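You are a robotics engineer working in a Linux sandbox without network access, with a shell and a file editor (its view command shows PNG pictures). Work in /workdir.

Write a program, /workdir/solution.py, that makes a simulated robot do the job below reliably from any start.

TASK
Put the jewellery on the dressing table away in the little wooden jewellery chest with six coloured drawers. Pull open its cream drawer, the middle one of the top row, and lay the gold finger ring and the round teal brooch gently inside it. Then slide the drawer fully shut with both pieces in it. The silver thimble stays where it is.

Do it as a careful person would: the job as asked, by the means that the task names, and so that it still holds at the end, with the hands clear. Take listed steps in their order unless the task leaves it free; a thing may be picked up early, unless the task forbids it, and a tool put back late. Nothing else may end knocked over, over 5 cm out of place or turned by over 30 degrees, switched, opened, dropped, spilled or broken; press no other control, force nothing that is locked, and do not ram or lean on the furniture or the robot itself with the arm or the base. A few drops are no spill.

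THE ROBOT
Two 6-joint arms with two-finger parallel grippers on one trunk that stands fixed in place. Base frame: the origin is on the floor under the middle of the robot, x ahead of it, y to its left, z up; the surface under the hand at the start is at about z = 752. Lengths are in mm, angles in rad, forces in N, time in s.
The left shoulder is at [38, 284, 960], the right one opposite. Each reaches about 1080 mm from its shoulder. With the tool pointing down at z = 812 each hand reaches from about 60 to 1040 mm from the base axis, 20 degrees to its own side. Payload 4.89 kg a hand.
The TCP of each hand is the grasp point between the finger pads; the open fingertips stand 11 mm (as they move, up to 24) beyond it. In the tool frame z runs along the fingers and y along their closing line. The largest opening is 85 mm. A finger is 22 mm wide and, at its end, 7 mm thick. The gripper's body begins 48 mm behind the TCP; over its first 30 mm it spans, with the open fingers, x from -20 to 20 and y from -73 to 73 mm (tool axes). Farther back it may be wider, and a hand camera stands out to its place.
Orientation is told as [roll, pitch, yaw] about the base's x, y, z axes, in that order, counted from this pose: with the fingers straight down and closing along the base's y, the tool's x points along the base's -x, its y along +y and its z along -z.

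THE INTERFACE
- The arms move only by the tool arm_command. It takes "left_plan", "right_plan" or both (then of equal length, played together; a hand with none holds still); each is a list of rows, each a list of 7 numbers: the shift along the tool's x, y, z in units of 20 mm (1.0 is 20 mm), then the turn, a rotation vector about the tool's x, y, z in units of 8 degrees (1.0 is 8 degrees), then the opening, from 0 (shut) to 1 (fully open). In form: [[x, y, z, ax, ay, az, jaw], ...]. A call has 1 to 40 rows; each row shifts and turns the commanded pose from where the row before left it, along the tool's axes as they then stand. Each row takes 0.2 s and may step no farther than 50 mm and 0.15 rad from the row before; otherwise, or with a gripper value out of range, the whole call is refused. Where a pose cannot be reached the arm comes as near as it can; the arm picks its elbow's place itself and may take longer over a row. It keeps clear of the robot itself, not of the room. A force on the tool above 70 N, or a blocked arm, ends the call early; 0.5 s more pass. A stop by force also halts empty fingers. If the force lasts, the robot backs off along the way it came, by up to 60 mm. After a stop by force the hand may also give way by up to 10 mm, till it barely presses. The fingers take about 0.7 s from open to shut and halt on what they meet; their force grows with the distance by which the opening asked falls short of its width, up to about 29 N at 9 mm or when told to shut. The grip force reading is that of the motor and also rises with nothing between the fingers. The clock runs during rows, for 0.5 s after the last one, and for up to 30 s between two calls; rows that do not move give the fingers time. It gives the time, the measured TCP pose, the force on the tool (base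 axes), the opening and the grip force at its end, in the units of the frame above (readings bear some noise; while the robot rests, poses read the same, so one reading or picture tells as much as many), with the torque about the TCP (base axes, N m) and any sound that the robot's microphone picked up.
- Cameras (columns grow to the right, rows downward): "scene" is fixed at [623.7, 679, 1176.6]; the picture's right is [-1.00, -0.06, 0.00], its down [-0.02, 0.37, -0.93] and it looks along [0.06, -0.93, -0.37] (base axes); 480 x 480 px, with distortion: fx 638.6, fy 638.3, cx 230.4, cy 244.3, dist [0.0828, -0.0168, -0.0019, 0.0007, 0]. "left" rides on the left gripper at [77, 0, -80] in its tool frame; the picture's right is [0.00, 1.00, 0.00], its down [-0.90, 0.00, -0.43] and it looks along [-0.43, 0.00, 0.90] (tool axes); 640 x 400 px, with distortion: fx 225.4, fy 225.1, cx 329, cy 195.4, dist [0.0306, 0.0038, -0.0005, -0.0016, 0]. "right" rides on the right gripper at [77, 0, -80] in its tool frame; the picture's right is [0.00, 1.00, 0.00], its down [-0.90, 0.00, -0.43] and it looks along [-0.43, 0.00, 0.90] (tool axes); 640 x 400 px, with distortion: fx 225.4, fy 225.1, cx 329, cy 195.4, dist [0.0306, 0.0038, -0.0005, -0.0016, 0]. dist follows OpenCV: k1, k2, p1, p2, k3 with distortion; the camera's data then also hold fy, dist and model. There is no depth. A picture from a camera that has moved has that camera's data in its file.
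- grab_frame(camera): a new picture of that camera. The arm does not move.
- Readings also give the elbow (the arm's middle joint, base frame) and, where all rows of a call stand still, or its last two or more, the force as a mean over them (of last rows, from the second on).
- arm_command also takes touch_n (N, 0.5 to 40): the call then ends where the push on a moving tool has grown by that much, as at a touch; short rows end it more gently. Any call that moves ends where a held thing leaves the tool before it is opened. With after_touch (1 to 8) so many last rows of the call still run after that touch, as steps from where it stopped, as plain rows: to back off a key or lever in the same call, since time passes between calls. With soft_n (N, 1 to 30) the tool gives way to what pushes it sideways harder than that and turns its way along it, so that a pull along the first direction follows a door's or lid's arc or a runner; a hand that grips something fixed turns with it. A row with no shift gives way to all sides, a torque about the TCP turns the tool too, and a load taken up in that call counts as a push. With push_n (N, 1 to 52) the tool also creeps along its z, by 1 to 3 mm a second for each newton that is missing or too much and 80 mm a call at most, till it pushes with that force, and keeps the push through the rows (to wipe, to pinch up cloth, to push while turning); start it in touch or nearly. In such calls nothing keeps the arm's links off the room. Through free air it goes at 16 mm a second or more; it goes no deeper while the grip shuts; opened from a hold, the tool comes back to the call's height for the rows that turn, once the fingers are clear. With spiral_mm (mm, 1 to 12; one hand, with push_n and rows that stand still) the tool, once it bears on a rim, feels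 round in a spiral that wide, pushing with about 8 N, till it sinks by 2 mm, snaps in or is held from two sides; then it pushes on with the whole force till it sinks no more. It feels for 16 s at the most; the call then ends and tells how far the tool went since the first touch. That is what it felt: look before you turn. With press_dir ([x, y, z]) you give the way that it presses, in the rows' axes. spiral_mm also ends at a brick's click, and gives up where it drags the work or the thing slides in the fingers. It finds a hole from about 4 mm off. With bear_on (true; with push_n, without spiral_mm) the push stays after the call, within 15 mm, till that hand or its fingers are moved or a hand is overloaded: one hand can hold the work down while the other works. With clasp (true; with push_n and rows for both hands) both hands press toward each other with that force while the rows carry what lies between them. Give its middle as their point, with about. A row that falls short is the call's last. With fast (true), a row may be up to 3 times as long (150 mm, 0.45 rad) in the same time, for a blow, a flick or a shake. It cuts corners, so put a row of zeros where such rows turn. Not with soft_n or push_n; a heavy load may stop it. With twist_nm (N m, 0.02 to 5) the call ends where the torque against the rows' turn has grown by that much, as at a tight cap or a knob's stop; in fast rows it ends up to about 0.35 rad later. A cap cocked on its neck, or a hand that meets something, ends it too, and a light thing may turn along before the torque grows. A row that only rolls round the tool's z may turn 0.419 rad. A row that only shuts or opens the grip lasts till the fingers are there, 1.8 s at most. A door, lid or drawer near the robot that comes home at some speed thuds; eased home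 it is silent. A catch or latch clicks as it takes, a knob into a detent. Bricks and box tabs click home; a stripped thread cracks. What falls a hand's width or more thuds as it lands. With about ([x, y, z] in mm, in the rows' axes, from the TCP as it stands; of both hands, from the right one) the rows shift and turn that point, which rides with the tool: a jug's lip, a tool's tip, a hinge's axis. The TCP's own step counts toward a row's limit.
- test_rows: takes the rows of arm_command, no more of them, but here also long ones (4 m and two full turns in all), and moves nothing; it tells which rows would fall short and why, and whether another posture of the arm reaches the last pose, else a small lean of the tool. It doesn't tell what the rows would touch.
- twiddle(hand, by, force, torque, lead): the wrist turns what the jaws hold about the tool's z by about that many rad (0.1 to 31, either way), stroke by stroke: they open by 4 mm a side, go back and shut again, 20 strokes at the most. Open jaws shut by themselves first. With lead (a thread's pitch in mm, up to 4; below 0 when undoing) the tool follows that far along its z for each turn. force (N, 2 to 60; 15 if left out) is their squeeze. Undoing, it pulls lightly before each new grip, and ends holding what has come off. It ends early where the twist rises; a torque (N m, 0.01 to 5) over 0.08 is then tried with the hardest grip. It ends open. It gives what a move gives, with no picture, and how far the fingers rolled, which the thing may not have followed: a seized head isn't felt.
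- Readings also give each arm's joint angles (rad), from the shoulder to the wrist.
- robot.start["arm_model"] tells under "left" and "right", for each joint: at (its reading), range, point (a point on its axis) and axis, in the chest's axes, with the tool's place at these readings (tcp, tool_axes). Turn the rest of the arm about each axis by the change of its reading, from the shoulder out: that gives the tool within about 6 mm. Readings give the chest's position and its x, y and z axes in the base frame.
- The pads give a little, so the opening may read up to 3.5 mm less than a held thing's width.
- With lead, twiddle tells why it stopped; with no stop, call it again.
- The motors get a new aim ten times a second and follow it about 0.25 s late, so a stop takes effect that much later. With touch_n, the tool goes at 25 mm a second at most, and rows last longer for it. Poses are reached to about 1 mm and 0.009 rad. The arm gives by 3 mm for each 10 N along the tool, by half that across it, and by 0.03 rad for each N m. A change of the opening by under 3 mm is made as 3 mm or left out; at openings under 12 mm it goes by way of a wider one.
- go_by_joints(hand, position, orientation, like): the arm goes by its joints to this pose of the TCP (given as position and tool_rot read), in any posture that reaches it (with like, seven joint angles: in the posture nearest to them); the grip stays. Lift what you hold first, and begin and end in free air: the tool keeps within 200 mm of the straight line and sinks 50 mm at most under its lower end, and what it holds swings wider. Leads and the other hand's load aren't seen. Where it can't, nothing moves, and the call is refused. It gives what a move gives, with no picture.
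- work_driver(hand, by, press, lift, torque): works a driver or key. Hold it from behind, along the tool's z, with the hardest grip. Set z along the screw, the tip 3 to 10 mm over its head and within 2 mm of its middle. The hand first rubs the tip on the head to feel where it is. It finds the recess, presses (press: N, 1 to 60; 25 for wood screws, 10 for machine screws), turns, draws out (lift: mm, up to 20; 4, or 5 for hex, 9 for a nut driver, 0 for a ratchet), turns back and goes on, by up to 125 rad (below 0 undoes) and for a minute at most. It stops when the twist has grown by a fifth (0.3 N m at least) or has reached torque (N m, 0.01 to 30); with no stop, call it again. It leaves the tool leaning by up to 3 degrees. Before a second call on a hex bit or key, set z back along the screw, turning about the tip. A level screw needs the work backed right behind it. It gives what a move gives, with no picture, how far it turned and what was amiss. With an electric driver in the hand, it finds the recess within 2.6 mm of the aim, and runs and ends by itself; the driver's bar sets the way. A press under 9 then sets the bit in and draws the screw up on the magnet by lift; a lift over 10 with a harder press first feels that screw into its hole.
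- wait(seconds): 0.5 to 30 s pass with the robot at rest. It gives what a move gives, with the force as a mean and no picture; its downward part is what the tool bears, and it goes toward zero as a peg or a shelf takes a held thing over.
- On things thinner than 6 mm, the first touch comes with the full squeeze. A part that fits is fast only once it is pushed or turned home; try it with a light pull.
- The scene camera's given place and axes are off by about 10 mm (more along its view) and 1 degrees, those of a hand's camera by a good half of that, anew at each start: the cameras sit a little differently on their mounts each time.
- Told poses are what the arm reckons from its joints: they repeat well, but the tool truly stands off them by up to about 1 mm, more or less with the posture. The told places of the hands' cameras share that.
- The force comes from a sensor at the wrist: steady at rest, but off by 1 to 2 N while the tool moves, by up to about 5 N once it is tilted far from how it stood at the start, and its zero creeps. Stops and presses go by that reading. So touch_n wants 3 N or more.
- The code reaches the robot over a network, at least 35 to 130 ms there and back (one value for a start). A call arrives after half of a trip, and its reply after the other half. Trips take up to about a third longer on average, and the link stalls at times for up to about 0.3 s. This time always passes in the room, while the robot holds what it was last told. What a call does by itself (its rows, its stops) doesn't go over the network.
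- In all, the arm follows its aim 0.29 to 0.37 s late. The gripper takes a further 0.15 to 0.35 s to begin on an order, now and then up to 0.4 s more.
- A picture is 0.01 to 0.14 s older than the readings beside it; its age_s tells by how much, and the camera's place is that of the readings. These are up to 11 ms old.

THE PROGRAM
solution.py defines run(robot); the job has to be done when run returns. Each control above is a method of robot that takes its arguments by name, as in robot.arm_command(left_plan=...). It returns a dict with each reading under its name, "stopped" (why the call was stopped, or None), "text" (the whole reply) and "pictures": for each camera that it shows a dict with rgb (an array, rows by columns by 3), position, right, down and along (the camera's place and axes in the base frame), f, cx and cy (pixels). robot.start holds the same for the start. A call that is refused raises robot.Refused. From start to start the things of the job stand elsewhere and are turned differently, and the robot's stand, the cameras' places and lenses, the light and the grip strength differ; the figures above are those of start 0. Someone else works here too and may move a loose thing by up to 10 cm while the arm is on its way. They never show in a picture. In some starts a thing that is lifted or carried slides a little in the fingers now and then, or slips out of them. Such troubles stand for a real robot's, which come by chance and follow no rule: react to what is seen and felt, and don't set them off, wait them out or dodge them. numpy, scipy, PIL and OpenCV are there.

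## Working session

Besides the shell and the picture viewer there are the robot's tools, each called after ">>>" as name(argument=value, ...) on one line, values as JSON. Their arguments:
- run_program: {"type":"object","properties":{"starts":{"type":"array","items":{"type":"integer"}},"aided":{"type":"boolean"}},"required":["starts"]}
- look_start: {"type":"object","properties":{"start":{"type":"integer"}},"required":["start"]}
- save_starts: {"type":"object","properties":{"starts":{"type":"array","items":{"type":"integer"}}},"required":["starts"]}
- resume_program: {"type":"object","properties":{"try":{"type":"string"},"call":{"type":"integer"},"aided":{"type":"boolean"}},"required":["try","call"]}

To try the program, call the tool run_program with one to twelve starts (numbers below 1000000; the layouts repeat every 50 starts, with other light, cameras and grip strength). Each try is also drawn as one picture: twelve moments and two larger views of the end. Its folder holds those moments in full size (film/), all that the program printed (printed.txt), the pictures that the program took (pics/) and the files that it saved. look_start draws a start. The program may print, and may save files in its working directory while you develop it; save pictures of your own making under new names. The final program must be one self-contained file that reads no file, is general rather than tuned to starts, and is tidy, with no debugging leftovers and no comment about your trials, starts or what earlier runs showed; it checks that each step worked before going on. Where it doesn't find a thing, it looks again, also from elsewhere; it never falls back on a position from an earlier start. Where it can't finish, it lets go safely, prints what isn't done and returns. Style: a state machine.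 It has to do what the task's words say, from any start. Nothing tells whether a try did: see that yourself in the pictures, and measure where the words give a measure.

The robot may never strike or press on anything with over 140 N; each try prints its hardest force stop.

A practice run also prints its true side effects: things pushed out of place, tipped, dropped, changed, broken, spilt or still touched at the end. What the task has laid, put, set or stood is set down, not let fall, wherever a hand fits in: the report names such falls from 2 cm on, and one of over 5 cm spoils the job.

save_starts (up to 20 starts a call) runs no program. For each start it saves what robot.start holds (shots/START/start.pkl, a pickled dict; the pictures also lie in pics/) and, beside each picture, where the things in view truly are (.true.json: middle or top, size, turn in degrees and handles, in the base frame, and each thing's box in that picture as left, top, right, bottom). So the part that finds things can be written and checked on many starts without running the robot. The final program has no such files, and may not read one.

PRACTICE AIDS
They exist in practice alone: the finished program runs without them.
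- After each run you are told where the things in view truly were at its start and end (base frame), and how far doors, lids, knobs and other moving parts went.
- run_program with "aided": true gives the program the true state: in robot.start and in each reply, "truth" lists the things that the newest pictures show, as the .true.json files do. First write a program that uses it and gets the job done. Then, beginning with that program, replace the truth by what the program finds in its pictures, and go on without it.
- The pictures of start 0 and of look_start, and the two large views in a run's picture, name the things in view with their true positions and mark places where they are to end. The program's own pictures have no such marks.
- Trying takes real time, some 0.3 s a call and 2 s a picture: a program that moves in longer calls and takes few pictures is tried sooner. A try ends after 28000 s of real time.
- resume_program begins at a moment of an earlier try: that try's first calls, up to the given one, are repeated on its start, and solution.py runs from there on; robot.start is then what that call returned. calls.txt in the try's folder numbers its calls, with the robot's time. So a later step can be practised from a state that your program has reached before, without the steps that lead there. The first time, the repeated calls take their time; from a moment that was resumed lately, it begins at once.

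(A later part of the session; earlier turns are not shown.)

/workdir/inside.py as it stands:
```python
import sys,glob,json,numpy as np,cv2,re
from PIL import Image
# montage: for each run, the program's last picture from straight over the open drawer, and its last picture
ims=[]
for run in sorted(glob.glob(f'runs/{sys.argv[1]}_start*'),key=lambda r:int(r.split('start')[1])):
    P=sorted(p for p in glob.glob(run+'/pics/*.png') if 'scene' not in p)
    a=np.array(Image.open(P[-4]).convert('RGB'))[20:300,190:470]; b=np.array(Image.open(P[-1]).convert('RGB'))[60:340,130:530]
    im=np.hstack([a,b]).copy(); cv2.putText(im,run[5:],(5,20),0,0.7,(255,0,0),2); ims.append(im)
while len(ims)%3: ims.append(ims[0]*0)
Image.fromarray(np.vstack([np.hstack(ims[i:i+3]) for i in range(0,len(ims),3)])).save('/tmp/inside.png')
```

>>> run_program(starts=[30,31,32,33,34,35,36,37,38,39])

```text
start 30: the program ran to its end; ended at 157 s after 99 calls; force stops 0; side effects: none; picture: runs/029_start30/film.png
truly, at the start (base frame, mm): trinket chest cream drawer middle [785.0, 120.0, 839.0], slid to 0.0 (shut 0.0, open 100.0); finger ring middle [594.0, 31.0, 754.0], turned 37.0 degrees; brooch middle [669.0, -133.0, 757.0], turned -155.0 degrees; thimble middle [583.0, -200.0, 762.0], turned -90.0 degrees; table mirror glass middle [818.0, -270.0, 932.0], turned to 0.0 degrees (shut 0.0, open 60.0); trinket chest pink drawer middle [785.0, 35.0, 839.0], slid to 0.0 (shut 0.0, open 100.0); trinket chest green drawer middle [785.0, 35.0, 777.0], slid to 0.0 (shut 0.0, open 100.0); perfume bottle middle [858.0, -100.0, 802.0], turned -90.0 degrees; table mirror middle [818.0, -271.0, 842.0], turned -105.0 degrees; dressing table right drawer middle [673.0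, -225.0, 650.0], slid to 0.0 (shut 0.0, open 289.0); trinket chest blue drawer middle [785.0, 120.0, 777.0], slid to 0.0 (shut 0.0, open 100.0); trinket chest middle [813.0, 120.0, 817.0], turned -90.0 degrees
truly, at the end (base frame, mm): trinket chest cream drawer middle [785.0, 120.0, 839.0], slid to 0.0 (shut 0.0, open 100.0); finger ring middle [797.0, 121.0, 826.0], turned 38.0 degrees; trinket chest pink drawer middle [785.0, 35.0, 839.0], slid to 0.0 (shut 0.0, open 100.0); trinket chest green drawer middle [785.0, 35.0, 777.0], slid to 0.0 (shut 0.0, open 100.0); trinket chest teal drawer middle [785.0, 205.0, 839.0], slid to 0.0 (shut 0.0, open 100.0); trinket chest blue drawer middle [785.0, 120.0, 777.0], slid to 0.0 (shut 0.0, open 100.0); trinket chest middle [813.0, 120.0, 817.0], turned -90.0 degrees; thimble middle [583.0, -200.0, 762.0], turned -90.0 degrees; trinket chest yellow drawer middle [785.0, 205.0, 777.0], slid to 0.0 (shut 0.0, open 100.0); right wardrobe door middle [377.0, 610.0, 1140.0], turned to 0.0 degrees (shut 0.0, open 108.0); perfume bottle middle [858.0, -100.0, 802.0], turned -90.0 degrees; dressing table left drawer middle [673.0, 105.0, 650.0], slid to 0.0 (shut 0.0, open 289.0); table mirror glass middle [818.0, -270.0, 932.0], turned to 0.0 degrees (shut 0.0, open 60.0)
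truly, parts that move: trinket chest cream drawer slides from 0 (shut) to 100 (open) mm: 0 at the start, 0 to 98.6 on the way, 0 at the end; table mirror glass turns from 0 (shut) to 60 (open) degrees: 0 at the start, 0 to 0 on the way, 0 at the end; trinket chest pink drawer slides from 0 (shut) to 100 (open) mm: 0 at the start, 0 to 0 on the way, 0 at the end; trinket chest green drawer slides from 0 (shut) to 100 (open) mm: 0 at the start, 0 to 0 on the way, 0 at the end; dressing table right drawer slides from 0 (shut) to 289 (open) mm: 0 at the start, 0 to 0 on the way, 0 at the end; trinket chest blue drawer slides from 0 (shut) to 100 (open) mm: 0 at the start, 0 to 0 on the way, 0 at the end; right wardrobe door turns from 0 (shut) to 108 (open) degrees: 0 at the start, 0 to 0 on the way, 0 at the end; trinket chest teal drawer slides from 0 (shut) to 100 (open) mm: 0 at the start, 0 to 0 on the way, 0 at the end
Done: the ring and the brooch are in the cream drawer, and it is shut.

start 31: the program ran to its end; ended at 140 s after 86 calls; force stops 0; side effects: none; picture: runs/029_start31/film.png
truly, at the start (base frame, mm): trinket chest cream drawer middle [956.0, -8.0, 839.0], slid to 0.0 (shut 0.0, open 100.0); finger ring middle [744.0, 84.0, 754.0], turned 122.0 degrees; brooch middle [722.0, -23.0, 757.0], turned -124.0 degrees; table mirror glass middle [706.0, -310.0, 932.0], turned to 0.0 degrees (shut 0.0, open 60.0); thimble middle [587.0, -92.0, 762.0], turned -135.0 degrees; table mirror middle [705.0, -310.0, 842.0], turned -150.0 degrees; perfume bottle middle [854.0, -218.0, 802.0], turned -135.0 degrees; trinket chest pink drawer middle [896.0, -68.0, 839.0], slid to 0.0 (shut 0.0, open 100.0); dressing table right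 drawer middle [635.0, -175.0, 650.0], slid to 0.0 (shut 0.0, open 289.0); trinket chest green drawer middle [896.0, -68.0, 777.0], slid to 0.0 (shut 0.0, open 100.0); trinket chest middle [976.0, -28.0, 817.0], turned -135.0 degrees; trinket chest blue drawer middle [956.0, -8.0, 777.0], slid to 0.0 (shut 0.0, open 100.0)
truly, at the end (base frame, mm): trinket chest cream drawer middle [956.0, -8.0, 839.0], slid to 0.0 (shut 0.0, open 100.0); table mirror glass middle [706.0, -310.0, 932.0], turned to 0.0 degrees (shut 0.0, open 60.0); trinket chest pink drawer middle [896.0, -68.0, 839.0], slid to 0.0 (shut 0.0, open 100.0); bedroom light switch middle [754.0, -428.0, 1120.0], turned to 10.0 degrees (shut 0.0, open 10.0); trinket chest green drawer middle [896.0, -68.0, 777.0], slid to 0.0 (shut 0.0, open 100.0); trinket chest teal drawer middle [1016.0, 52.0, 839.0], slid to 0.0 (shut 0.0, open 100.0); trinket chest blue drawer middle [956.0, -8.0, 777.0], slid to 0.0 (shut 0.0, open 100.0); trinket chest middle [976.0, -28.0, 817.0], turned -135.0 degrees; thimble middle [587.0, -92.0, 762.0], turned -135.0 degrees; trinket chest yellow drawer middle [1016.0, 52.0, 777.0], slid to 0.0 (shut 0.0, open 100.0); dressing table left drawer middle [868.0, 58.0, 650.0], slid to 0.0 (shut 0.0, open 289.0); perfume bottle middle [854.0, -218.0, 802.0], turned -135.0 degrees; table mirror middle [705.0, -310.0, 842.0], turned -150.0 degrees
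truly, parts that move: trinket chest cream drawer slides from 0 (shut) to 100 (open) mm: 0 at the start, 0 to 98.1 on the way, 0 at the end; table mirror glass turns from 0 (shut) to 60 (open) degrees: 0 at the start, 0 to 0 on the way, 0 at the end; trinket chest pink drawer slides from 0 (shut) to 100 (open) mm: 0 at the start, 0 to 0 on the way, 0 at the end; dressing table right drawer slides from 0 (shut) to 289 (open) mm: 0 at the start, 0 to 0 on the way, 0 at the end; trinket chest green drawer slides from 0 (shut) to 100 (open) mm: 0 at the start, 0 to 0 on the way, 0 at the end; trinket chest blue drawer slides from 0 (shut) to 100 (open) mm: 0 at the start, 0 to 0 on the way, 0 at the end; trinket chest teal drawer slides from 0 (shut) to 100 (open) mm: 0 at the start, 0 to 0 on the way, 0 at the end; trinket chest yellow drawer slides from 0 (shut) to 100 (open) mm: 0 at the start, 0 to 0 on the way, 0 at the end
Done: the ring and the brooch are in the cream drawer, and it is shut.

start 32: the program ran to its end; ended at 143 s after 89 calls; force stops 0; side effects: none; picture: runs/029_start32/film.png
truly, at the start (base frame, mm): trinket chest cream drawer middle [779.0, -26.0, 839.0], slid to 0.0 (shut 0.0, open 100.0); finger ring middle [443.0, 13.0, 754.0], turned 83.0 degrees; trinket chest cream drawer floor top [785.0, -32.0, 824.0], turned -135.0 degrees; brooch middle [567.0, 91.0, 757.0], turned -157.0 degrees; table mirror glass middle [494.0, -310.0, 932.0], turned to 0.0 degrees (shut 0.0, open 60.0); bedroom light switch middle [542.0, -428.0, 1120.0], turned to 10.0 degrees (shut 0.0, open 10.0); perfume bottle middle [642.0, -218.0, 802.0], turned -135.0 degrees; trinket chest pink drawer middle [719.0, -86.0, 839.0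], slid to 0.0 (shut 0.0, open 100.0); trinket chest green drawer middle [719.0, -86.0, 777.0], slid to 0.0 (shut 0.0, open 100.0); table mirror middle [493.0, -310.0, 842.0], turned -150.0 degrees; trinket chest middle [799.0, -47.0, 817.0], turned -135.0 degrees; thimble middle [410.0, -110.0, 762.0], turned -135.0 degrees; trinket chest blue drawer middle [779.0, -26.0, 777.0], slid to 0.0 (shut 0.0, open 100.0); trinket chest teal drawer middle [839.0, 33.0, 839.0], slid to 0.0 (shut 0.0, open 100.0); trinket chest yellow drawer middle [839.0, 33.0, 777.0], slid to 0.0 (shut 0.0, open 100.0); dressing table left drawer middle [656.0, 58.0, 650.0], slid to 0.0 (shut 0.0, open 289.0)
truly, at the end (base frame, mm): trinket chest cream drawer middle [779.0, -26.0, 839.0], slid to 0.0 (shut 0.0, open 100.0); bedroom light switch middle [542.0, -428.0, 1120.0], turned to 10.0 degrees (shut 0.0, open 10.0); table mirror glass middle [494.0, -310.0, 932.0], turned to 0.0 degrees (shut 0.0, open 60.0); trinket chest pink drawer middle [719.0, -86.0, 839.0], slid to 0.0 (shut 0.0, open 100.0); trinket chest green drawer middle [719.0, -86.0, 777.0], slid to 0.0 (shut 0.0, open 100.0); trinket chest teal drawer middle [839.0, 33.0, 839.0], slid to 0.0 (shut 0.0, open 100.0); trinket chest blue drawer middle [779.0, -26.0, 777.0], slid to 0.0 (shut 0.0, open 100.0); trinket chest middle [799.0, -46.0, 817.0], turned -135.0 degrees; thimble middle [410.0, -110.0, 762.0], turned -135.0 degrees; table mirror middle [493.0, -310.0, 842.0], turned -150.0 degrees; perfume bottle middle [642.0, -218.0, 802.0], turned -135.0 degrees; trinket chest yellow drawer middle [839.0, 33.0, 777.0], slid to 0.0 (shut 0.0, open 100.0); dressing table left drawer middle [656.0, 58.0, 650.0], slid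 to 0.0 (shut 0.0, open 289.0)
truly, parts that move: trinket chest cream drawer slides from 0 (shut) to 100 (open) mm: 0 at the start, 0 to 97.4 on the way, 0 at the end; table mirror glass turns from 0 (shut) to 60 (open) degrees: 0 at the start, 0 to 0 on the way, 0 at the end; bedroom light switch turns from 0 (shut) to 10 (open) degrees: 10 at the start, 10 to 10 on the way, 10 at the end; trinket chest pink drawer slides from 0 (shut) to 100 (open) mm: 0 at the start, 0 to 0 on the way, 0 at the end; trinket chest green drawer slides from 0 (shut) to 100 (open) mm: 0 at the start, 0 to 0 on the way, 0 at the end; trinket chest blue drawer slides from 0 (shut) to 100 (open) mm: 0 at the start, 0 to 0 on the way, 0 at the end; trinket chest teal drawer slides from 0 (shut) to 100 (open) mm: 0 at the start, 0 to 0 on the way, 0 at the end; trinket chest yellow drawer slides from 0 (shut) to 100 (open) mm: 0 at the start, 0 to 0 on the way, 0 at the end
Done: the ring and the brooch are in the cream drawer, and it is shut.

start 33: the program ran to its end; ended at 162 s after 95 calls; force stops 0; side effects: none; picture: runs/029_start33/film.png
truly, at the start (base frame, mm): trinket chest cream drawer middle [932.0, -85.0, 839.0], slid to 0.0 (shut 0.0, open 100.0); finger ring middle [733.0, -16.0, 754.0], turned 128.0 degrees; trinket chest cream drawer floor top [938.0, -91.0, 824.0], turned -135.0 degrees; brooch middle [720.0, 41.0, 757.0], turned 105.0 degrees; table mirror glass middle [635.0, -380.0, 932.0], turned to 0.0 degrees (shut 0.0, open 60.0); bedroom light switch middle [683.0, -499.0, 1120.0], turned to 10.0 degrees (shut 0.0, open 10.0); perfume bottle middle [783.0, -288.0, 802.0], turned -135.0 degrees; table mirror middle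 [635.0, -381.0, 842.0], turned -150.0 degrees; trinket chest pink drawer middle [873.0, -145.0, 839.0], slid to 0.0 (shut 0.0, open 100.0); right wardrobe door middle [946.0, 554.0, 1140.0], turned to 0.0 degrees (shut 0.0, open 108.0); thimble middle [564.0, -169.0, 762.0], turned -135.0 degrees; trinket chest green drawer middle [873.0, -145.0, 777.0], slid to 0.0 (shut 0.0, open 100.0); trinket chest middle [952.0, -105.0, 817.0], turned -135.0 degrees; dressing table right drawer middle [564.0, -246.0, 650.0], slid to 0.0 (shut 0.0, open 289.0)
truly, at the end (base frame, mm): trinket chest cream drawer middle [933.0, -85.0, 839.0], slid to 0.0 (shut 0.0, open 100.0); bedroom light switch middle [683.0, -499.0, 1120.0], turned to 10.0 degrees (shut 0.0, open 10.0); table mirror glass middle [635.0, -380.0, 932.0], turned to 0.0 degrees (shut 0.0, open 60.0); trinket chest pink drawer middle [873.0, -145.0, 839.0], slid to 0.0 (shut 0.0, open 100.0); trinket chest green drawer middle [873.0, -145.0, 777.0], slid to 0.0 (shut 0.0, open 100.0); trinket chest teal drawer middle [993.0, -26.0, 839.0], slid to 0.0 (shut 0.0, open 100.0); trinket chest blue drawer middle [933.0, -85.0, 777.0], slid to 0.0 (shut 0.0, open 100.0); trinket chest middle [953.0, -105.0, 817.0], turned -135.0 degrees; thimble middle [564.0, -169.0, 762.0], turned -135.0 degrees; table mirror middle [635.0, -381.0, 842.0], turned -150.0 degrees; trinket chest yellow drawer middle [993.0, -26.0, 777.0], slid to 0.0 (shut 0.0, open 100.0); perfume bottle middle [783.0, -288.0, 802.0], turned -135.0 degrees; dressing table left drawer middle [797.0, -13.0, 650.0], slid to 0.0 (shut 0.0, open 289.0)
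truly, parts that move: trinket chest cream drawer slides from 0 (shut) to 100 (open) mm: 0 at the start, 0 to 98.3 on the way, 0 at the end; table mirror glass turns from 0 (shut) to 60 (open) degrees: 0 at the start, 0 to 0 on the way, 0 at the end; bedroom light switch turns from 0 (shut) to 10 (open) degrees: 10 at the start, 10 to 10 on the way, 10 at the end; trinket chest pink drawer slides from 0 (shut) to 100 (open) mm: 0 at the start, 0 to 0 on the way, 0 at the end; right wardrobe door turns from 0 (shut) to 108 (open) degrees: 0 at the start, 0 to 0 on the way, 0 at the end; trinket chest green drawer slides from 0 (shut) to 100 (open) mm: 0 at the start, 0 to 0 on the way, 0 at the end; dressing table right drawer slides from 0 (shut) to 289 (open) mm: 0 at the start, 0 to 0 on the way, 0 at the end; trinket chest teal drawer slides from 0 (shut) to 100 (open) mm: 0 at the start, 0 to 0 on the way, 0 at the end
Done: the ring and the brooch are in the cream drawer, and it is shut.

start 34: the program ran to its end; ended at 162 s after 92 calls; force stops 0; side effects: none; picture: runs/029_start34/film.png
truly, at the start (base frame, mm): trinket chest cream drawer middle [1030.0, -12.0, 839.0], slid to 0.0 (shut 0.0, open 100.0); finger ring middle [717.0, -100.0, 754.0], turned -72.0 degrees; brooch middle [846.0, 11.0, 757.0], turned -83.0 degrees; table mirror glass middle [776.0, -310.0, 932.0], turned to 0.0 degrees (shut 0.0, open 60.0); thimble middle [661.0, -95.0, 762.0], turned -135.0 degrees; table mirror middle [776.0, -310.0, 842.0], turned -150.0 degrees; bedroom light switch middle [824.0, -429.0, 1120.0], turned to 10.0 degrees (shut 0.0, open 10.0); dressing table right drawer middle [705.0, -175.0, 650.0], slid to 0.0 (shut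 0.0, open 289.0); perfume bottle middle [925.0, -218.0, 802.0], turned -135.0 degrees; trinket chest pink drawer middle [970.0, -72.0, 839.0], slid to 0.0 (shut 0.0, open 100.0)
truly, at the end (base frame, mm): trinket chest cream drawer middle [1032.0, -11.0, 839.0], slid to 0.0 (shut 0.0, open 100.0); finger ring middle [1046.0, -27.0, 826.0], turned -72.0 degrees; trinket chest pink drawer middle [971.0, -71.0, 839.0], slid to 0.0 (shut 0.0, open 100.0); trinket chest green drawer middle [971.0, -71.0, 777.0], slid to 0.0 (shut 0.0, open 100.0); trinket chest teal drawer middle [1092.0, 48.0, 839.0], slid to 0.0 (shut 0.0, open 100.0); trinket chest blue drawer middle [1032.0, -11.0, 777.0], slid to 0.0 (shut 0.0, open 100.0); table mirror glass middle [776.0, -310.0, 932.0], turned to 0.0 degrees (shut 0.0, open 60.0); trinket chest middle [1051.0, -32.0, 817.0], turned -135.0 degrees; thimble middle [661.0, -95.0, 762.0], turned -135.0 degrees; bedroom light switch middle [824.0, -429.0, 1120.0], turned to 10.0 degrees (shut 0.0, open 10.0); trinket chest yellow drawer middle [1092.0, 48.0, 777.0], slid to 0.0 (shut 0.0, open 100.0); dressing table left drawer middle [939.0, 58.0, 650.0], slid to 0.0 (shut 0.0, open 289.0); perfume bottle middle [925.0, -218.0, 802.0], turned -135.0 degrees; table mirror middle [776.0, -310.0, 842.0], turned -150.0 degrees
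truly, parts that move: trinket chest cream drawer slides from 0 (shut) to 100 (open) mm: 0 at the start, 0 to 98.6 on the way, 0 at the end; table mirror glass turns from 0 (shut) to 60 (open) degrees: 0 at the start, 0 to 0 on the way, 0 at the end; bedroom light switch turns from 0 (shut) to 10 (open) degrees: 10 at the start, 10 to 10 on the way, 10 at the end; dressing table right drawer slides from 0 (shut) to 289 (open) mm: 0 at the start, 0 to 0 on the way, 0 at the end; trinket chest pink drawer slides from 0 (shut) to 100 (open) mm: 0 at the start, 0 to 0 on the way, 0 at the end; trinket chest green drawer slides from 0 (shut) to 100 (open) mm: 0 at the start, 0 to 0 on the way, 0 at the end; trinket chest teal drawer slides from 0 (shut) to 100 (open) mm: 0 at the start, 0 to 0 on the way, 0 at the end; trinket chest blue drawer slides from 0 (shut) to 100 (open) mm: 0 at the start, 0 to 0 on the way, 0 at the end
Done: the ring and the brooch are in the cream drawer, and it is shut.

start 35: the program ran to its end; ended at 159 s after 101 calls; force stops 0; side effects: none; picture: runs/029_start35/film.png
truly, at the start (base frame, mm): trinket chest cream drawer middle [804.0, 120.0, 839.0], slid to 0.0 (shut 0.0, open 100.0); finger ring middle [539.0, -12.0, 754.0], turned -66.0 degrees; brooch middle [561.0, -193.0, 757.0], turned 74.0 degrees; table mirror glass middle [818.0, -270.0, 932.0], turned to 0.0 degrees (shut 0.0, open 60.0); thimble middle [602.0, -200.0, 762.0], turned -90.0 degrees; table mirror middle [818.0, -271.0, 842.0], turned -105.0 degrees; bedroom light switch middle [936.0, -320.0, 1120.0], turned to 10.0 degrees (shut 0.0, open 10.0); perfume bottle middle [858.0, -100.0, 802.0], turned -90.0 degrees; trinket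 chest pink drawer middle [804.0, 35.0, 839.0], slid to 0.0 (shut 0.0, open 100.0); trinket chest green drawer middle [804.0, 35.0, 777.0], slid to 0.0 (shut 0.0, open 100.0); dressing table right drawer middle [673.0, -225.0, 650.0], slid to 0.0 (shut 0.0, open 289.0); trinket chest middle [832.0, 120.0, 817.0], turned -90.0 degrees; trinket chest blue drawer middle [804.0, 120.0, 777.0], slid to 0.0 (shut 0.0, open 100.0)
truly, at the end (base frame, mm): trinket chest cream drawer middle [804.0, 121.0, 839.0], slid to 0.0 (shut 0.0, open 100.0); finger ring middle [820.0, 121.0, 826.0], turned -60.0 degrees; brooch middle [781.0, 122.0, 829.0], turned 77.0 degrees; trinket chest pink drawer middle [803.0, 36.0, 839.0], slid to 0.0 (shut 0.0, open 100.0); trinket chest green drawer middle [803.0, 36.0, 777.0], slid to 0.0 (shut 0.0, open 100.0); trinket chest teal drawer middle [804.0, 205.0, 839.0], slid to 0.0 (shut 0.0, open 100.0); trinket chest blue drawer middle [804.0, 121.0, 777.0], slid to 0.0 (shut 0.0, open 100.0); trinket chest middle [832.0, 120.0, 817.0], turned -90.0 degrees; thimble middle [602.0, -200.0, 762.0], turned -90.0 degrees; trinket chest yellow drawer middle [804.0, 205.0, 777.0], slid to 0.0 (shut 0.0, open 100.0); perfume bottle middle [858.0, -100.0, 802.0], turned -90.0 degrees; dressing table left drawer middle [673.0, 105.0, 650.0], slid to 0.0 (shut 0.0, open 289.0); right wardrobe door middle [377.0, 610.0, 1140.0], turned to 0.0 degrees (shut 0.0, open 108.0); table mirror glass middle [818.0, -270.0, 932.0], turned to 0.0 degrees (shut 0.0, open 60.0)
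truly, parts that move: trinket chest cream drawer slides from 0 (shut) to 100 (open) mm: 0 at the start, 0 to 98.6 on the way, 0 at the end; table mirror glass turns from 0 (shut) to 60 (open) degrees: 0 at the start, 0 to 0 on the way, 0 at the end; bedroom light switch turns from 0 (shut) to 10 (open) degrees: 10 at the start, 10 to 10 on the way, 10 at the end; trinket chest pink drawer slides from 0 (shut) to 100 (open) mm: 0 at the start, 0 to 0 on the way, 0 at the end; trinket chest green drawer slides from 0 (shut) to 100 (open) mm: 0 at the start, 0 to 0 on the way, 0 at the end; dressing table right drawer slides from 0 (shut) to 289 (open) mm: 0 at the start, 0 to 0 on the way, 0 at the end; trinket chest blue drawer slides from 0 (shut) to 100 (open) mm: 0 at the start, 0 to 0 on the way, 0 at the end; right wardrobe door turns from 0 (shut) to 108 (open) degrees: 0 at the start, 0 to 0 on the way, 0 at the end
Done: the ring and the brooch are in the cream drawer, and it is shut.

start 36: the program ran to its end; ended at 153 s after 87 calls; force stops 0; side effects: none; picture: runs/029_start36/film.png
truly, at the start (base frame, mm): trinket chest cream drawer middle [956.0, -79.0, 839.0], slid to 0.0 (shut 0.0, open 100.0); finger ring middle [764.0, 27.0, 754.0], turned 43.0 degrees; brooch middle [748.0, -21.0, 757.0], turned 56.0 degrees; table mirror glass middle [706.0, -380.0, 932.0], turned to 0.0 degrees (shut 0.0, open 60.0); bedroom light switch middle [754.0, -499.0, 1120.0], turned to 10.0 degrees (shut 0.0, open 10.0); table mirror middle [705.0, -380.0, 842.0], turned -150.0 degrees; perfume bottle middle [854.0, -288.0, 802.0], turned -135.0 degrees; thimble middle [587.0, -163.0, 762.0], turned -135.0 degrees; trinket chest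 pink drawer middle [896.0, -139.0, 839.0], slid to 0.0 (shut 0.0, open 100.0); trinket chest green drawer middle [896.0, -139.0, 777.0], slid to 0.0 (shut 0.0, open 100.0); dressing table right drawer middle [635.0, -246.0, 650.0], slid to 0.0 (shut 0.0, open 289.0); trinket chest middle [976.0, -99.0, 817.0], turned -135.0 degrees; trinket chest blue drawer middle [956.0, -79.0, 777.0], slid to 0.0 (shut 0.0, open 100.0)
truly, at the end (base frame, mm): trinket chest cream drawer middle [957.0, -78.0, 839.0], slid to 0.0 (shut 0.0, open 100.0); table mirror glass middle [706.0, -380.0, 932.0], turned to 0.0 degrees (shut 0.0, open 60.0); bedroom light switch middle [754.0, -499.0, 1120.0], turned to 10.0 degrees (shut 0.0, open 10.0); trinket chest pink drawer middle [897.0, -138.0, 839.0], slid to 0.0 (shut 0.0, open 100.0); trinket chest green drawer middle [897.0, -138.0, 777.0], slid to 0.0 (shut 0.0, open 100.0); trinket chest teal drawer middle [1017.0, -19.0, 839.0], slid to 0.0 (shut 0.0, open 100.0); trinket chest blue drawer middle [957.0, -78.0, 777.0], slid to 0.0 (shut 0.0, open 100.0); trinket chest middle [977.0, -99.0, 817.0], turned -135.0 degrees; thimble middle [587.0, -163.0, 762.0], turned -135.0 degrees; trinket chest yellow drawer middle [1017.0, -19.0, 777.0], slid to 0.0 (shut 0.0, open 100.0); dressing table left drawer middle [868.0, -12.0, 650.0], slid to 0.0 (shut 0.0, open 289.0); table mirror middle [705.0, -380.0, 842.0], turned -150.0 degrees; perfume bottle middle [854.0, -288.0, 802.0], turned -135.0 degrees
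truly, parts that move: trinket chest cream drawer slides from 0 (shut) to 100 (open) mm: 0 at the start, 0 to 97.5 on the way, 0 at the end; table mirror glass turns from 0 (shut) to 60 (open) degrees: 0 at the start, 0 to 0 on the way, 0 at the end; bedroom light switch turns from 0 (shut) to 10 (open) degrees: 10 at the start, 10 to 10 on the way, 10 at the end; trinket chest pink drawer slides from 0 (shut) to 100 (open) mm: 0 at the start, 0 to 0 on the way, 0 at the end; trinket chest green drawer slides from 0 (shut) to 100 (open) mm: 0 at the start, 0 to 0 on the way, 0 at the end; dressing table right drawer slides from 0 (shut) to 289 (open) mm: 0 at the start, 0 to 0 on the way, 0 at the end; trinket chest blue drawer slides from 0 (shut) to 100 (open) mm: 0 at the start, 0 to 0 on the way, 0 at the end; trinket chest teal drawer slides from 0 (shut) to 100 (open) mm: 0 at the start, 0 to 0 on the way, 0 at the end
Done: the ring and the brooch are in the cream drawer, and it is shut.

start 37: the program ran to its end; ended at 159 s after 103 calls; force stops 0; side effects: none; picture: runs/029_start37/film.png
truly, at the start (base frame, mm): trinket chest cream drawer middle [801.0, 170.0, 839.0], slid to 0.0 (shut 0.0, open 100.0); finger ring middle [671.0, -157.0, 754.0], turned 59.0 degrees; brooch middle [554.0, 38.0, 757.0], turned -162.0 degrees; table mirror glass middle [818.0, -220.0, 932.0], turned to 0.0 degrees (shut 0.0, open 60.0); thimble middle [599.0, -150.0, 762.0], turned -90.0 degrees; table mirror middle [818.0, -221.0, 842.0], turned -105.0 degrees; perfume bottle middle [858.0, -50.0, 802.0], turned -90.0 degrees; trinket chest pink drawer middle [801.0, 85.0, 839.0], slid to 0.0 (shut 0.0, open 100.0); dressing table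 right drawer middle [673.0, -175.0, 650.0], slid to 0.0 (shut 0.0, open 289.0)
truly, at the end (base frame, mm): trinket chest cream drawer middle [801.0, 170.0, 839.0], slid to 0.0 (shut 0.0, open 100.0); finger ring middle [811.0, 171.0, 826.0], turned 119.0 degrees; brooch middle [778.0, 171.0, 829.0], turned -163.0 degrees; trinket chest pink drawer middle [800.0, 86.0, 839.0], slid to 0.0 (shut 0.0, open 100.0); trinket chest green drawer middle [800.0, 86.0, 777.0], slid to 0.0 (shut 0.0, open 100.0); trinket chest teal drawer middle [801.0, 255.0, 839.0], slid to 0.0 (shut 0.0, open 100.0); trinket chest blue drawer middle [801.0, 170.0, 777.0], slid to 0.0 (shut 0.0, open 100.0); trinket chest middle [829.0, 170.0, 817.0], turned -90.0 degrees; thimble middle [599.0, -150.0, 762.0], turned -90.0 degrees; trinket chest yellow drawer middle [801.0, 255.0, 777.0], slid to 0.0 (shut 0.0, open 100.0); perfume bottle middle [858.0, -50.0, 802.0], turned -90.0 degrees; dressing table left drawer middle [673.0, 155.0, 650.0], slid to 0.0 (shut 0.0, open 289.0); table mirror glass middle [818.0, -220.0, 932.0], turned to 0.0 degrees (shut 0.0, open 60.0); right wardrobe door middle [377.0, 660.0, 1140.0], turned to 0.0 degrees (shut 0.0, open 108.0)
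truly, parts that move: trinket chest cream drawer slides from 0 (shut) to 100 (open) mm: 0 at the start, 0 to 97.8 on the way, 0 at the end; table mirror glass turns from 0 (shut) to 60 (open) degrees: 0 at the start, 0 to 0 on the way, 0 at the end; trinket chest pink drawer slides from 0 (shut) to 100 (open) mm: 0 at the start, 0 to 0 on the way, 0 at the end; dressing table right drawer slides from 0 (shut) to 289 (open) mm: 0 at the start, 0 to 0 on the way, 0 at the end; right wardrobe door turns from 0 (shut) to 108 (open) degrees: 0 at the start, 0 to 0 on the way, 0 at the end; trinket chest green drawer slides from 0 (shut) to 100 (open) mm: 0 at the start, 0 to 0 on the way, 0 at the end; trinket chest teal drawer slides from 0 (shut) to 100 (open) mm: 0 at the start, 0 to 0 on the way, 0 at the end; trinket chest blue drawer slides from 0 (shut) to 100 (open) mm: 0 at the start, 0 to 0 on the way, 0 at the end
Done: the ring and the brooch are in the cream drawer, and it is shut.

start 38: the program ran to its end; ended at 142 s after 88 calls; force stops 0; side effects: none; picture: runs/029_start38/film.png
truly, at the start (base frame, mm): trinket chest cream drawer middle [777.0, 170.0, 839.0], slid to 0.0 (shut 0.0, open 100.0); finger ring middle [645.0, 29.0, 754.0], turned 134.0 degrees; brooch middle [560.0, -45.0, 757.0], turned -132.0 degrees; thimble middle [575.0, -150.0, 762.0], turned -90.0 degrees; table mirror glass middle [768.0, -220.0, 932.0], turned to 0.0 degrees (shut 0.0, open 60.0); trinket chest pink drawer middle [777.0, 85.0, 839.0], slid to 0.0 (shut 0.0, open 100.0); perfume bottle middle [808.0, -50.0, 802.0], turned -90.0 degrees; table mirror middle [768.0, -221.0, 842.0], turned -105.0 degrees; trinket chest green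 drawer middle [777.0, 85.0, 777.0], slid to 0.0 (shut 0.0, open 100.0); dressing table right drawer middle [623.0, -175.0, 650.0], slid to 0.0 (shut 0.0, open 289.0); trinket chest blue drawer middle [777.0, 170.0, 777.0], slid to 0.0 (shut 0.0, open 100.0); trinket chest middle [805.0, 170.0, 817.0], turned -90.0 degrees; dressing table left drawer middle [623.0, 155.0, 650.0], slid to 0.0 (shut 0.0, open 289.0); trinket chest teal drawer middle [777.0, 255.0, 839.0], slid to 0.0 (shut 0.0, open 100.0)
truly, at the end (base frame, mm): trinket chest cream drawer middle [777.0, 170.0, 839.0], slid to 0.0 (shut 0.0, open 100.0); finger ring middle [794.0, 170.0, 826.0], turned 120.0 degrees; brooch middle [755.0, 169.0, 829.0], turned -132.0 degrees; trinket chest pink drawer middle [777.0, 85.0, 839.0], slid to 0.0 (shut 0.0, open 100.0); trinket chest green drawer middle [777.0, 85.0, 777.0], slid to 0.0 (shut 0.0, open 100.0); trinket chest teal drawer middle [777.0, 254.0, 839.0], slid to 0.0 (shut 0.0, open 100.0); trinket chest blue drawer middle [777.0, 170.0, 777.0], slid to 0.0 (shut 0.0, open 100.0); trinket chest middle [805.0, 170.0, 817.0], turned -90.0 degrees; thimble middle [575.0, -150.0, 762.0], turned -90.0 degrees; perfume bottle middle [808.0, -50.0, 802.0], turned -90.0 degrees; trinket chest yellow drawer middle [777.0, 254.0, 777.0], slid to 0.0 (shut 0.0, open 100.0); table mirror glass middle [768.0, -220.0, 932.0], turned to 0.0 degrees (shut 0.0, open 60.0); dressing table left drawer middle [623.0, 155.0, 650.0], slid to 0.0 (shut 0.0, open 289.0); table mirror middle [768.0, -221.0, 842.0], turned -105.0 degrees; dressing table right drawer middle [623.0, -175.0, 650.0], slid to 0.0 (shut 0.0, open 289.0)
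truly, parts that move: trinket chest cream drawer slides from 0 (shut) to 100 (open) mm: 0 at the start, 0 to 96.8 on the way, 0 at the end; table mirror glass turns from 0 (shut) to 60 (open) degrees: 0 at the start, 0 to 0 on the way, 0 at the end; trinket chest pink drawer slides from 0 (shut) to 100 (open) mm: 0 at the start, 0 to 0 on the way, 0 at the end; trinket chest green drawer slides from 0 (shut) to 100 (open) mm: 0 at the start, 0 to 0 on the way, 0 at the end; dressing table right drawer slides from 0 (shut) to 289 (open) mm: 0 at the start, 0 to 0 on the way, 0 at the end; trinket chest blue drawer slides from 0 (shut) to 100 (open) mm: 0 at the start, 0 to 0 on the way, 0 at the end; dressing table left drawer slides from 0 (shut) to 289 (open) mm: 0 at the start, 0 to 0 on the way, 0 at the end; trinket chest teal drawer slides from 0 (shut) to 100 (open) mm: 0 at the start, 0 to 0 on the way, 0 at the end
Done: the ring and the brooch are in the cream drawer, and it is shut.

start 39: the program ran to its end; ended at 151 s after 90 calls; force stops 0; side effects: none; picture: runs/029_start39/film.png
truly, at the start (base frame, mm): trinket chest cream drawer middle [895.0, -18.0, 839.0], slid to 0.0 (shut 0.0, open 100.0); finger ring middle [730.0, 36.0, 754.0], turned -86.0 degrees; brooch middle [530.0, -36.0, 757.0], turned -42.0 degrees; table mirror glass middle [635.0, -310.0, 932.0], turned to 0.0 degrees (shut 0.0, open 60.0); thimble middle [526.0, -102.0, 762.0], turned -135.0 degrees; bedroom light switch middle [683.0, -429.0, 1120.0], turned to 10.0 degrees (shut 0.0, open 10.0); table mirror middle [635.0, -310.0, 842.0], turned -150.0 degrees; perfume bottle middle [783.0, -218.0, 802.0], turned -135.0 degrees; trinket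 chest pink drawer middle [835.0, -78.0, 839.0], slid to 0.0 (shut 0.0, open 100.0); dressing table right drawer middle [564.0, -175.0, 650.0], slid to 0.0 (shut 0.0, open 289.0); trinket chest green drawer middle [835.0, -78.0, 777.0], slid to 0.0 (shut 0.0, open 100.0)
truly, at the end (base frame, mm): trinket chest cream drawer middle [896.0, -19.0, 839.0], slid to 0.0 (shut 0.0, open 100.0); table mirror glass middle [635.0, -310.0, 932.0], turned to 0.0 degrees (shut 0.0, open 60.0); bedroom light switch middle [683.0, -429.0, 1120.0], turned to 10.0 degrees (shut 0.0, open 10.0); trinket chest pink drawer middle [836.0, -79.0, 839.0], slid to 0.0 (shut 0.0, open 100.0); trinket chest green drawer middle [836.0, -79.0, 777.0], slid to 0.0 (shut 0.0, open 100.0); trinket chest teal drawer middle [956.0, 41.0, 839.0], slid to 0.0 (shut 0.0, open 100.0); trinket chest blue drawer middle [896.0, -19.0, 777.0], slid to 0.0 (shut 0.0, open 100.0); trinket chest middle [916.0, -39.0, 817.0], turned -135.0 degrees; thimble middle [526.0, -102.0, 762.0], turned -135.0 degrees; trinket chest yellow drawer middle [956.0, 41.0, 777.0], slid to 0.0 (shut 0.0, open 100.0); perfume bottle middle [783.0, -218.0, 802.0], turned -135.0 degrees; dressing table left drawer middle [797.0, 58.0, 650.0], slid to 0.0 (shut 0.0, open 289.0); table mirror middle [635.0, -310.0, 842.0], turned -150.0 degrees
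truly, parts that move: trinket chest cream drawer slides from 0 (shut) to 100 (open) mm: 0 at the start, 0 to 98.3 on the way, 0 at the end; table mirror glass turns from 0 (shut) to 60 (open) degrees: 0 at the start, 0 to 0 on the way, 0 at the end; bedroom light switch turns from 0 (shut) to 10 (open) degrees: 10 at the start, 10 to 10 on the way, 10 at the end; trinket chest pink drawer slides from 0 (shut) to 100 (open) mm: 0 at the start, 0 to 0 on the way, 0 at the end; dressing table right drawer slides from 0 (shut) to 289 (open) mm: 0 at the start, 0 to 0 on the way, 0 at the end; trinket chest green drawer slides from 0 (shut) to 100 (open) mm: 0 at the start, 0 to 0 on the way, 0 at the end; trinket chest teal drawer slides from 0 (shut) to 100 (open) mm: 0 at the start, 0 to 0 on the way, 0 at the end; trinket chest blue drawer slides from 0 (shut) to 100 (open) mm: 0 at the start, 0 to 0 on the way, 0 at the end
Done: the ring and the brooch are in the cream drawer, and it is shut.
```

```bash
cd /workdir; sed -i 's/\[20:300,190:470\]/[0:280,190:470]/' inside.py; python3 inside.py 029; cat runs/029_*/printed.txt | sort | uniq -c; head -5 runs/029_start30/calls.txt | cut -c1-200; grep -il "thud\|sound" runs/029_*/calls.txt
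```

```text
     10 Done: the ring and the brooch are in the cream drawer, and it is shut.
1 1.5 s arm_command
2 2.6 s arm_command
3 2.6 s grab_frame
4 2.9 s grab_frame
5 6.4 s arm_command
```

View /tmp/inside.png

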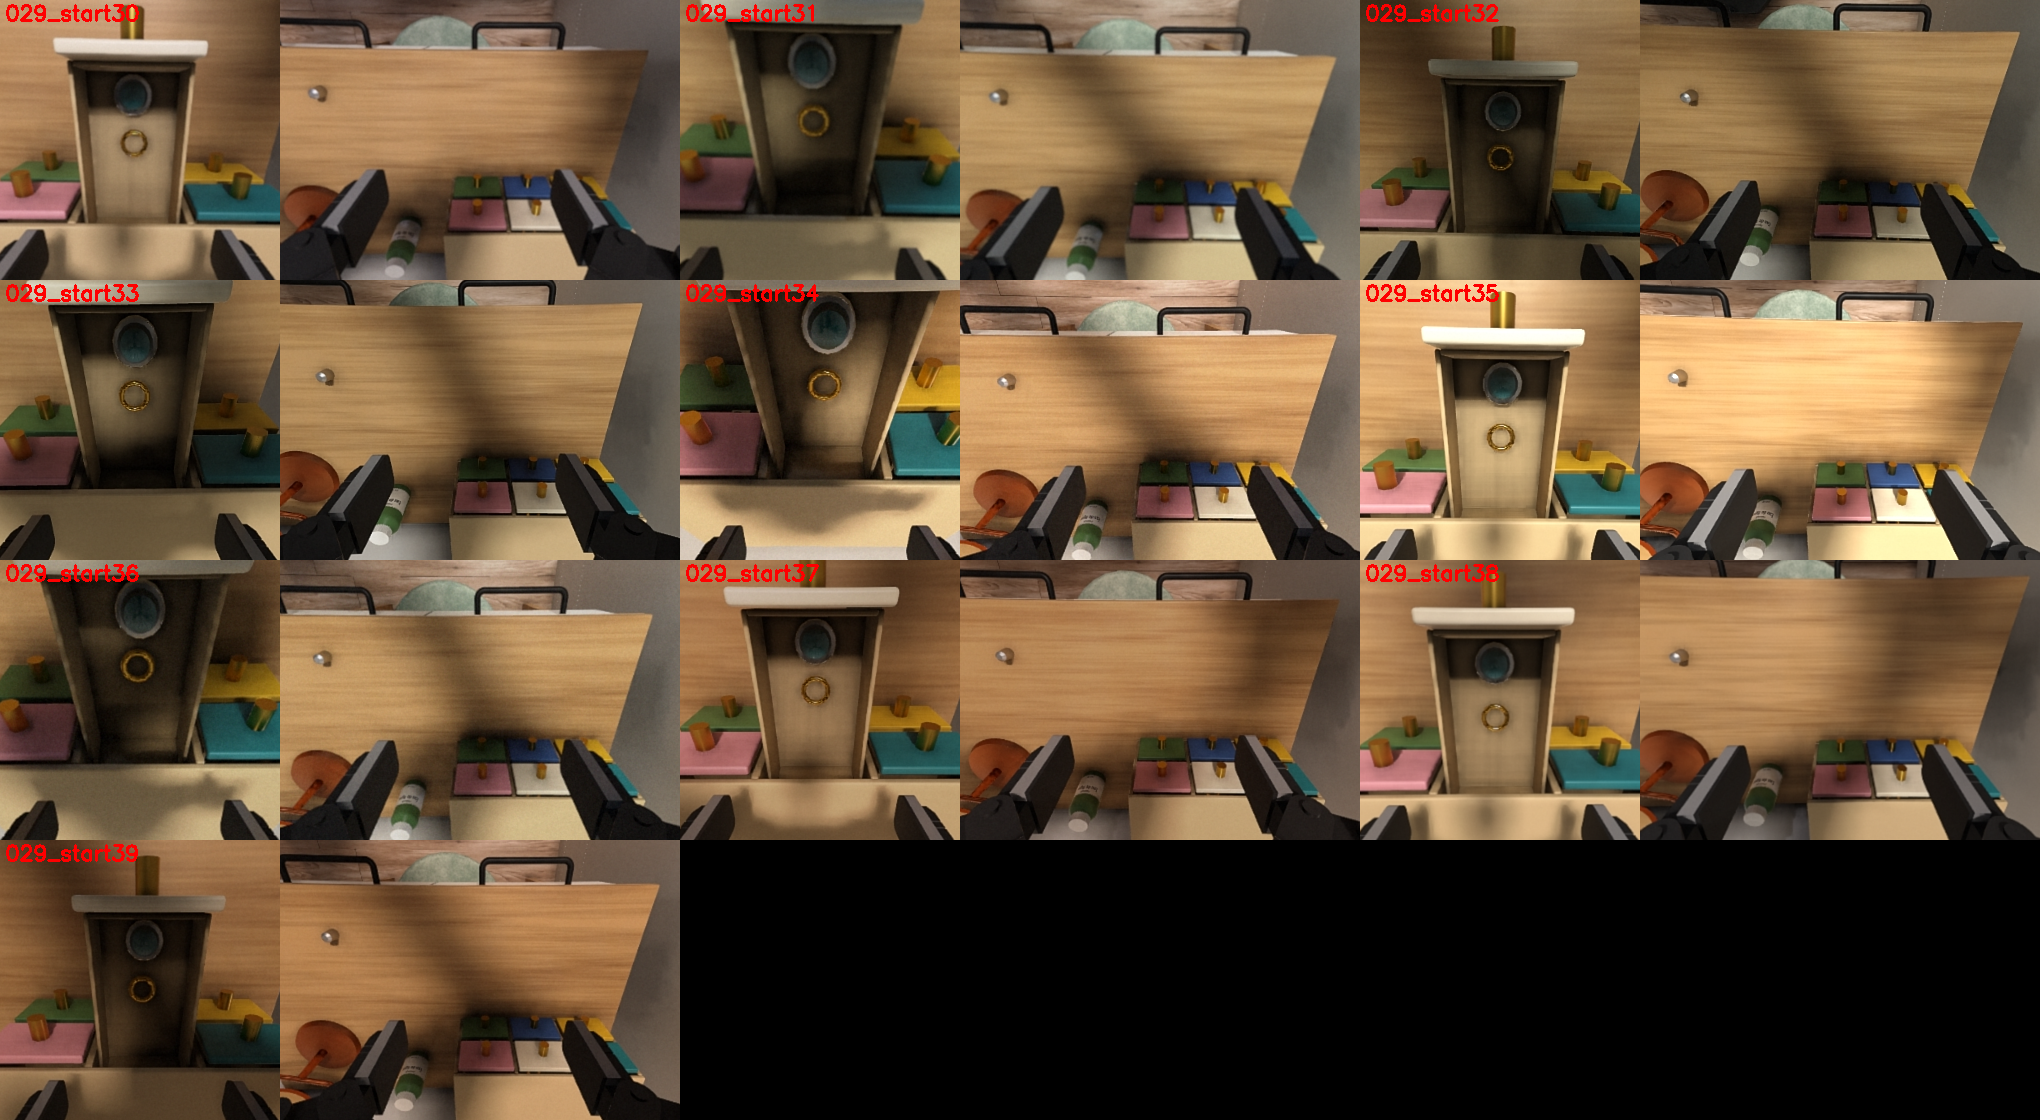

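```bash
cd /workdir; cmp solution.py final_v1.py && echo same
```

```text
same
```

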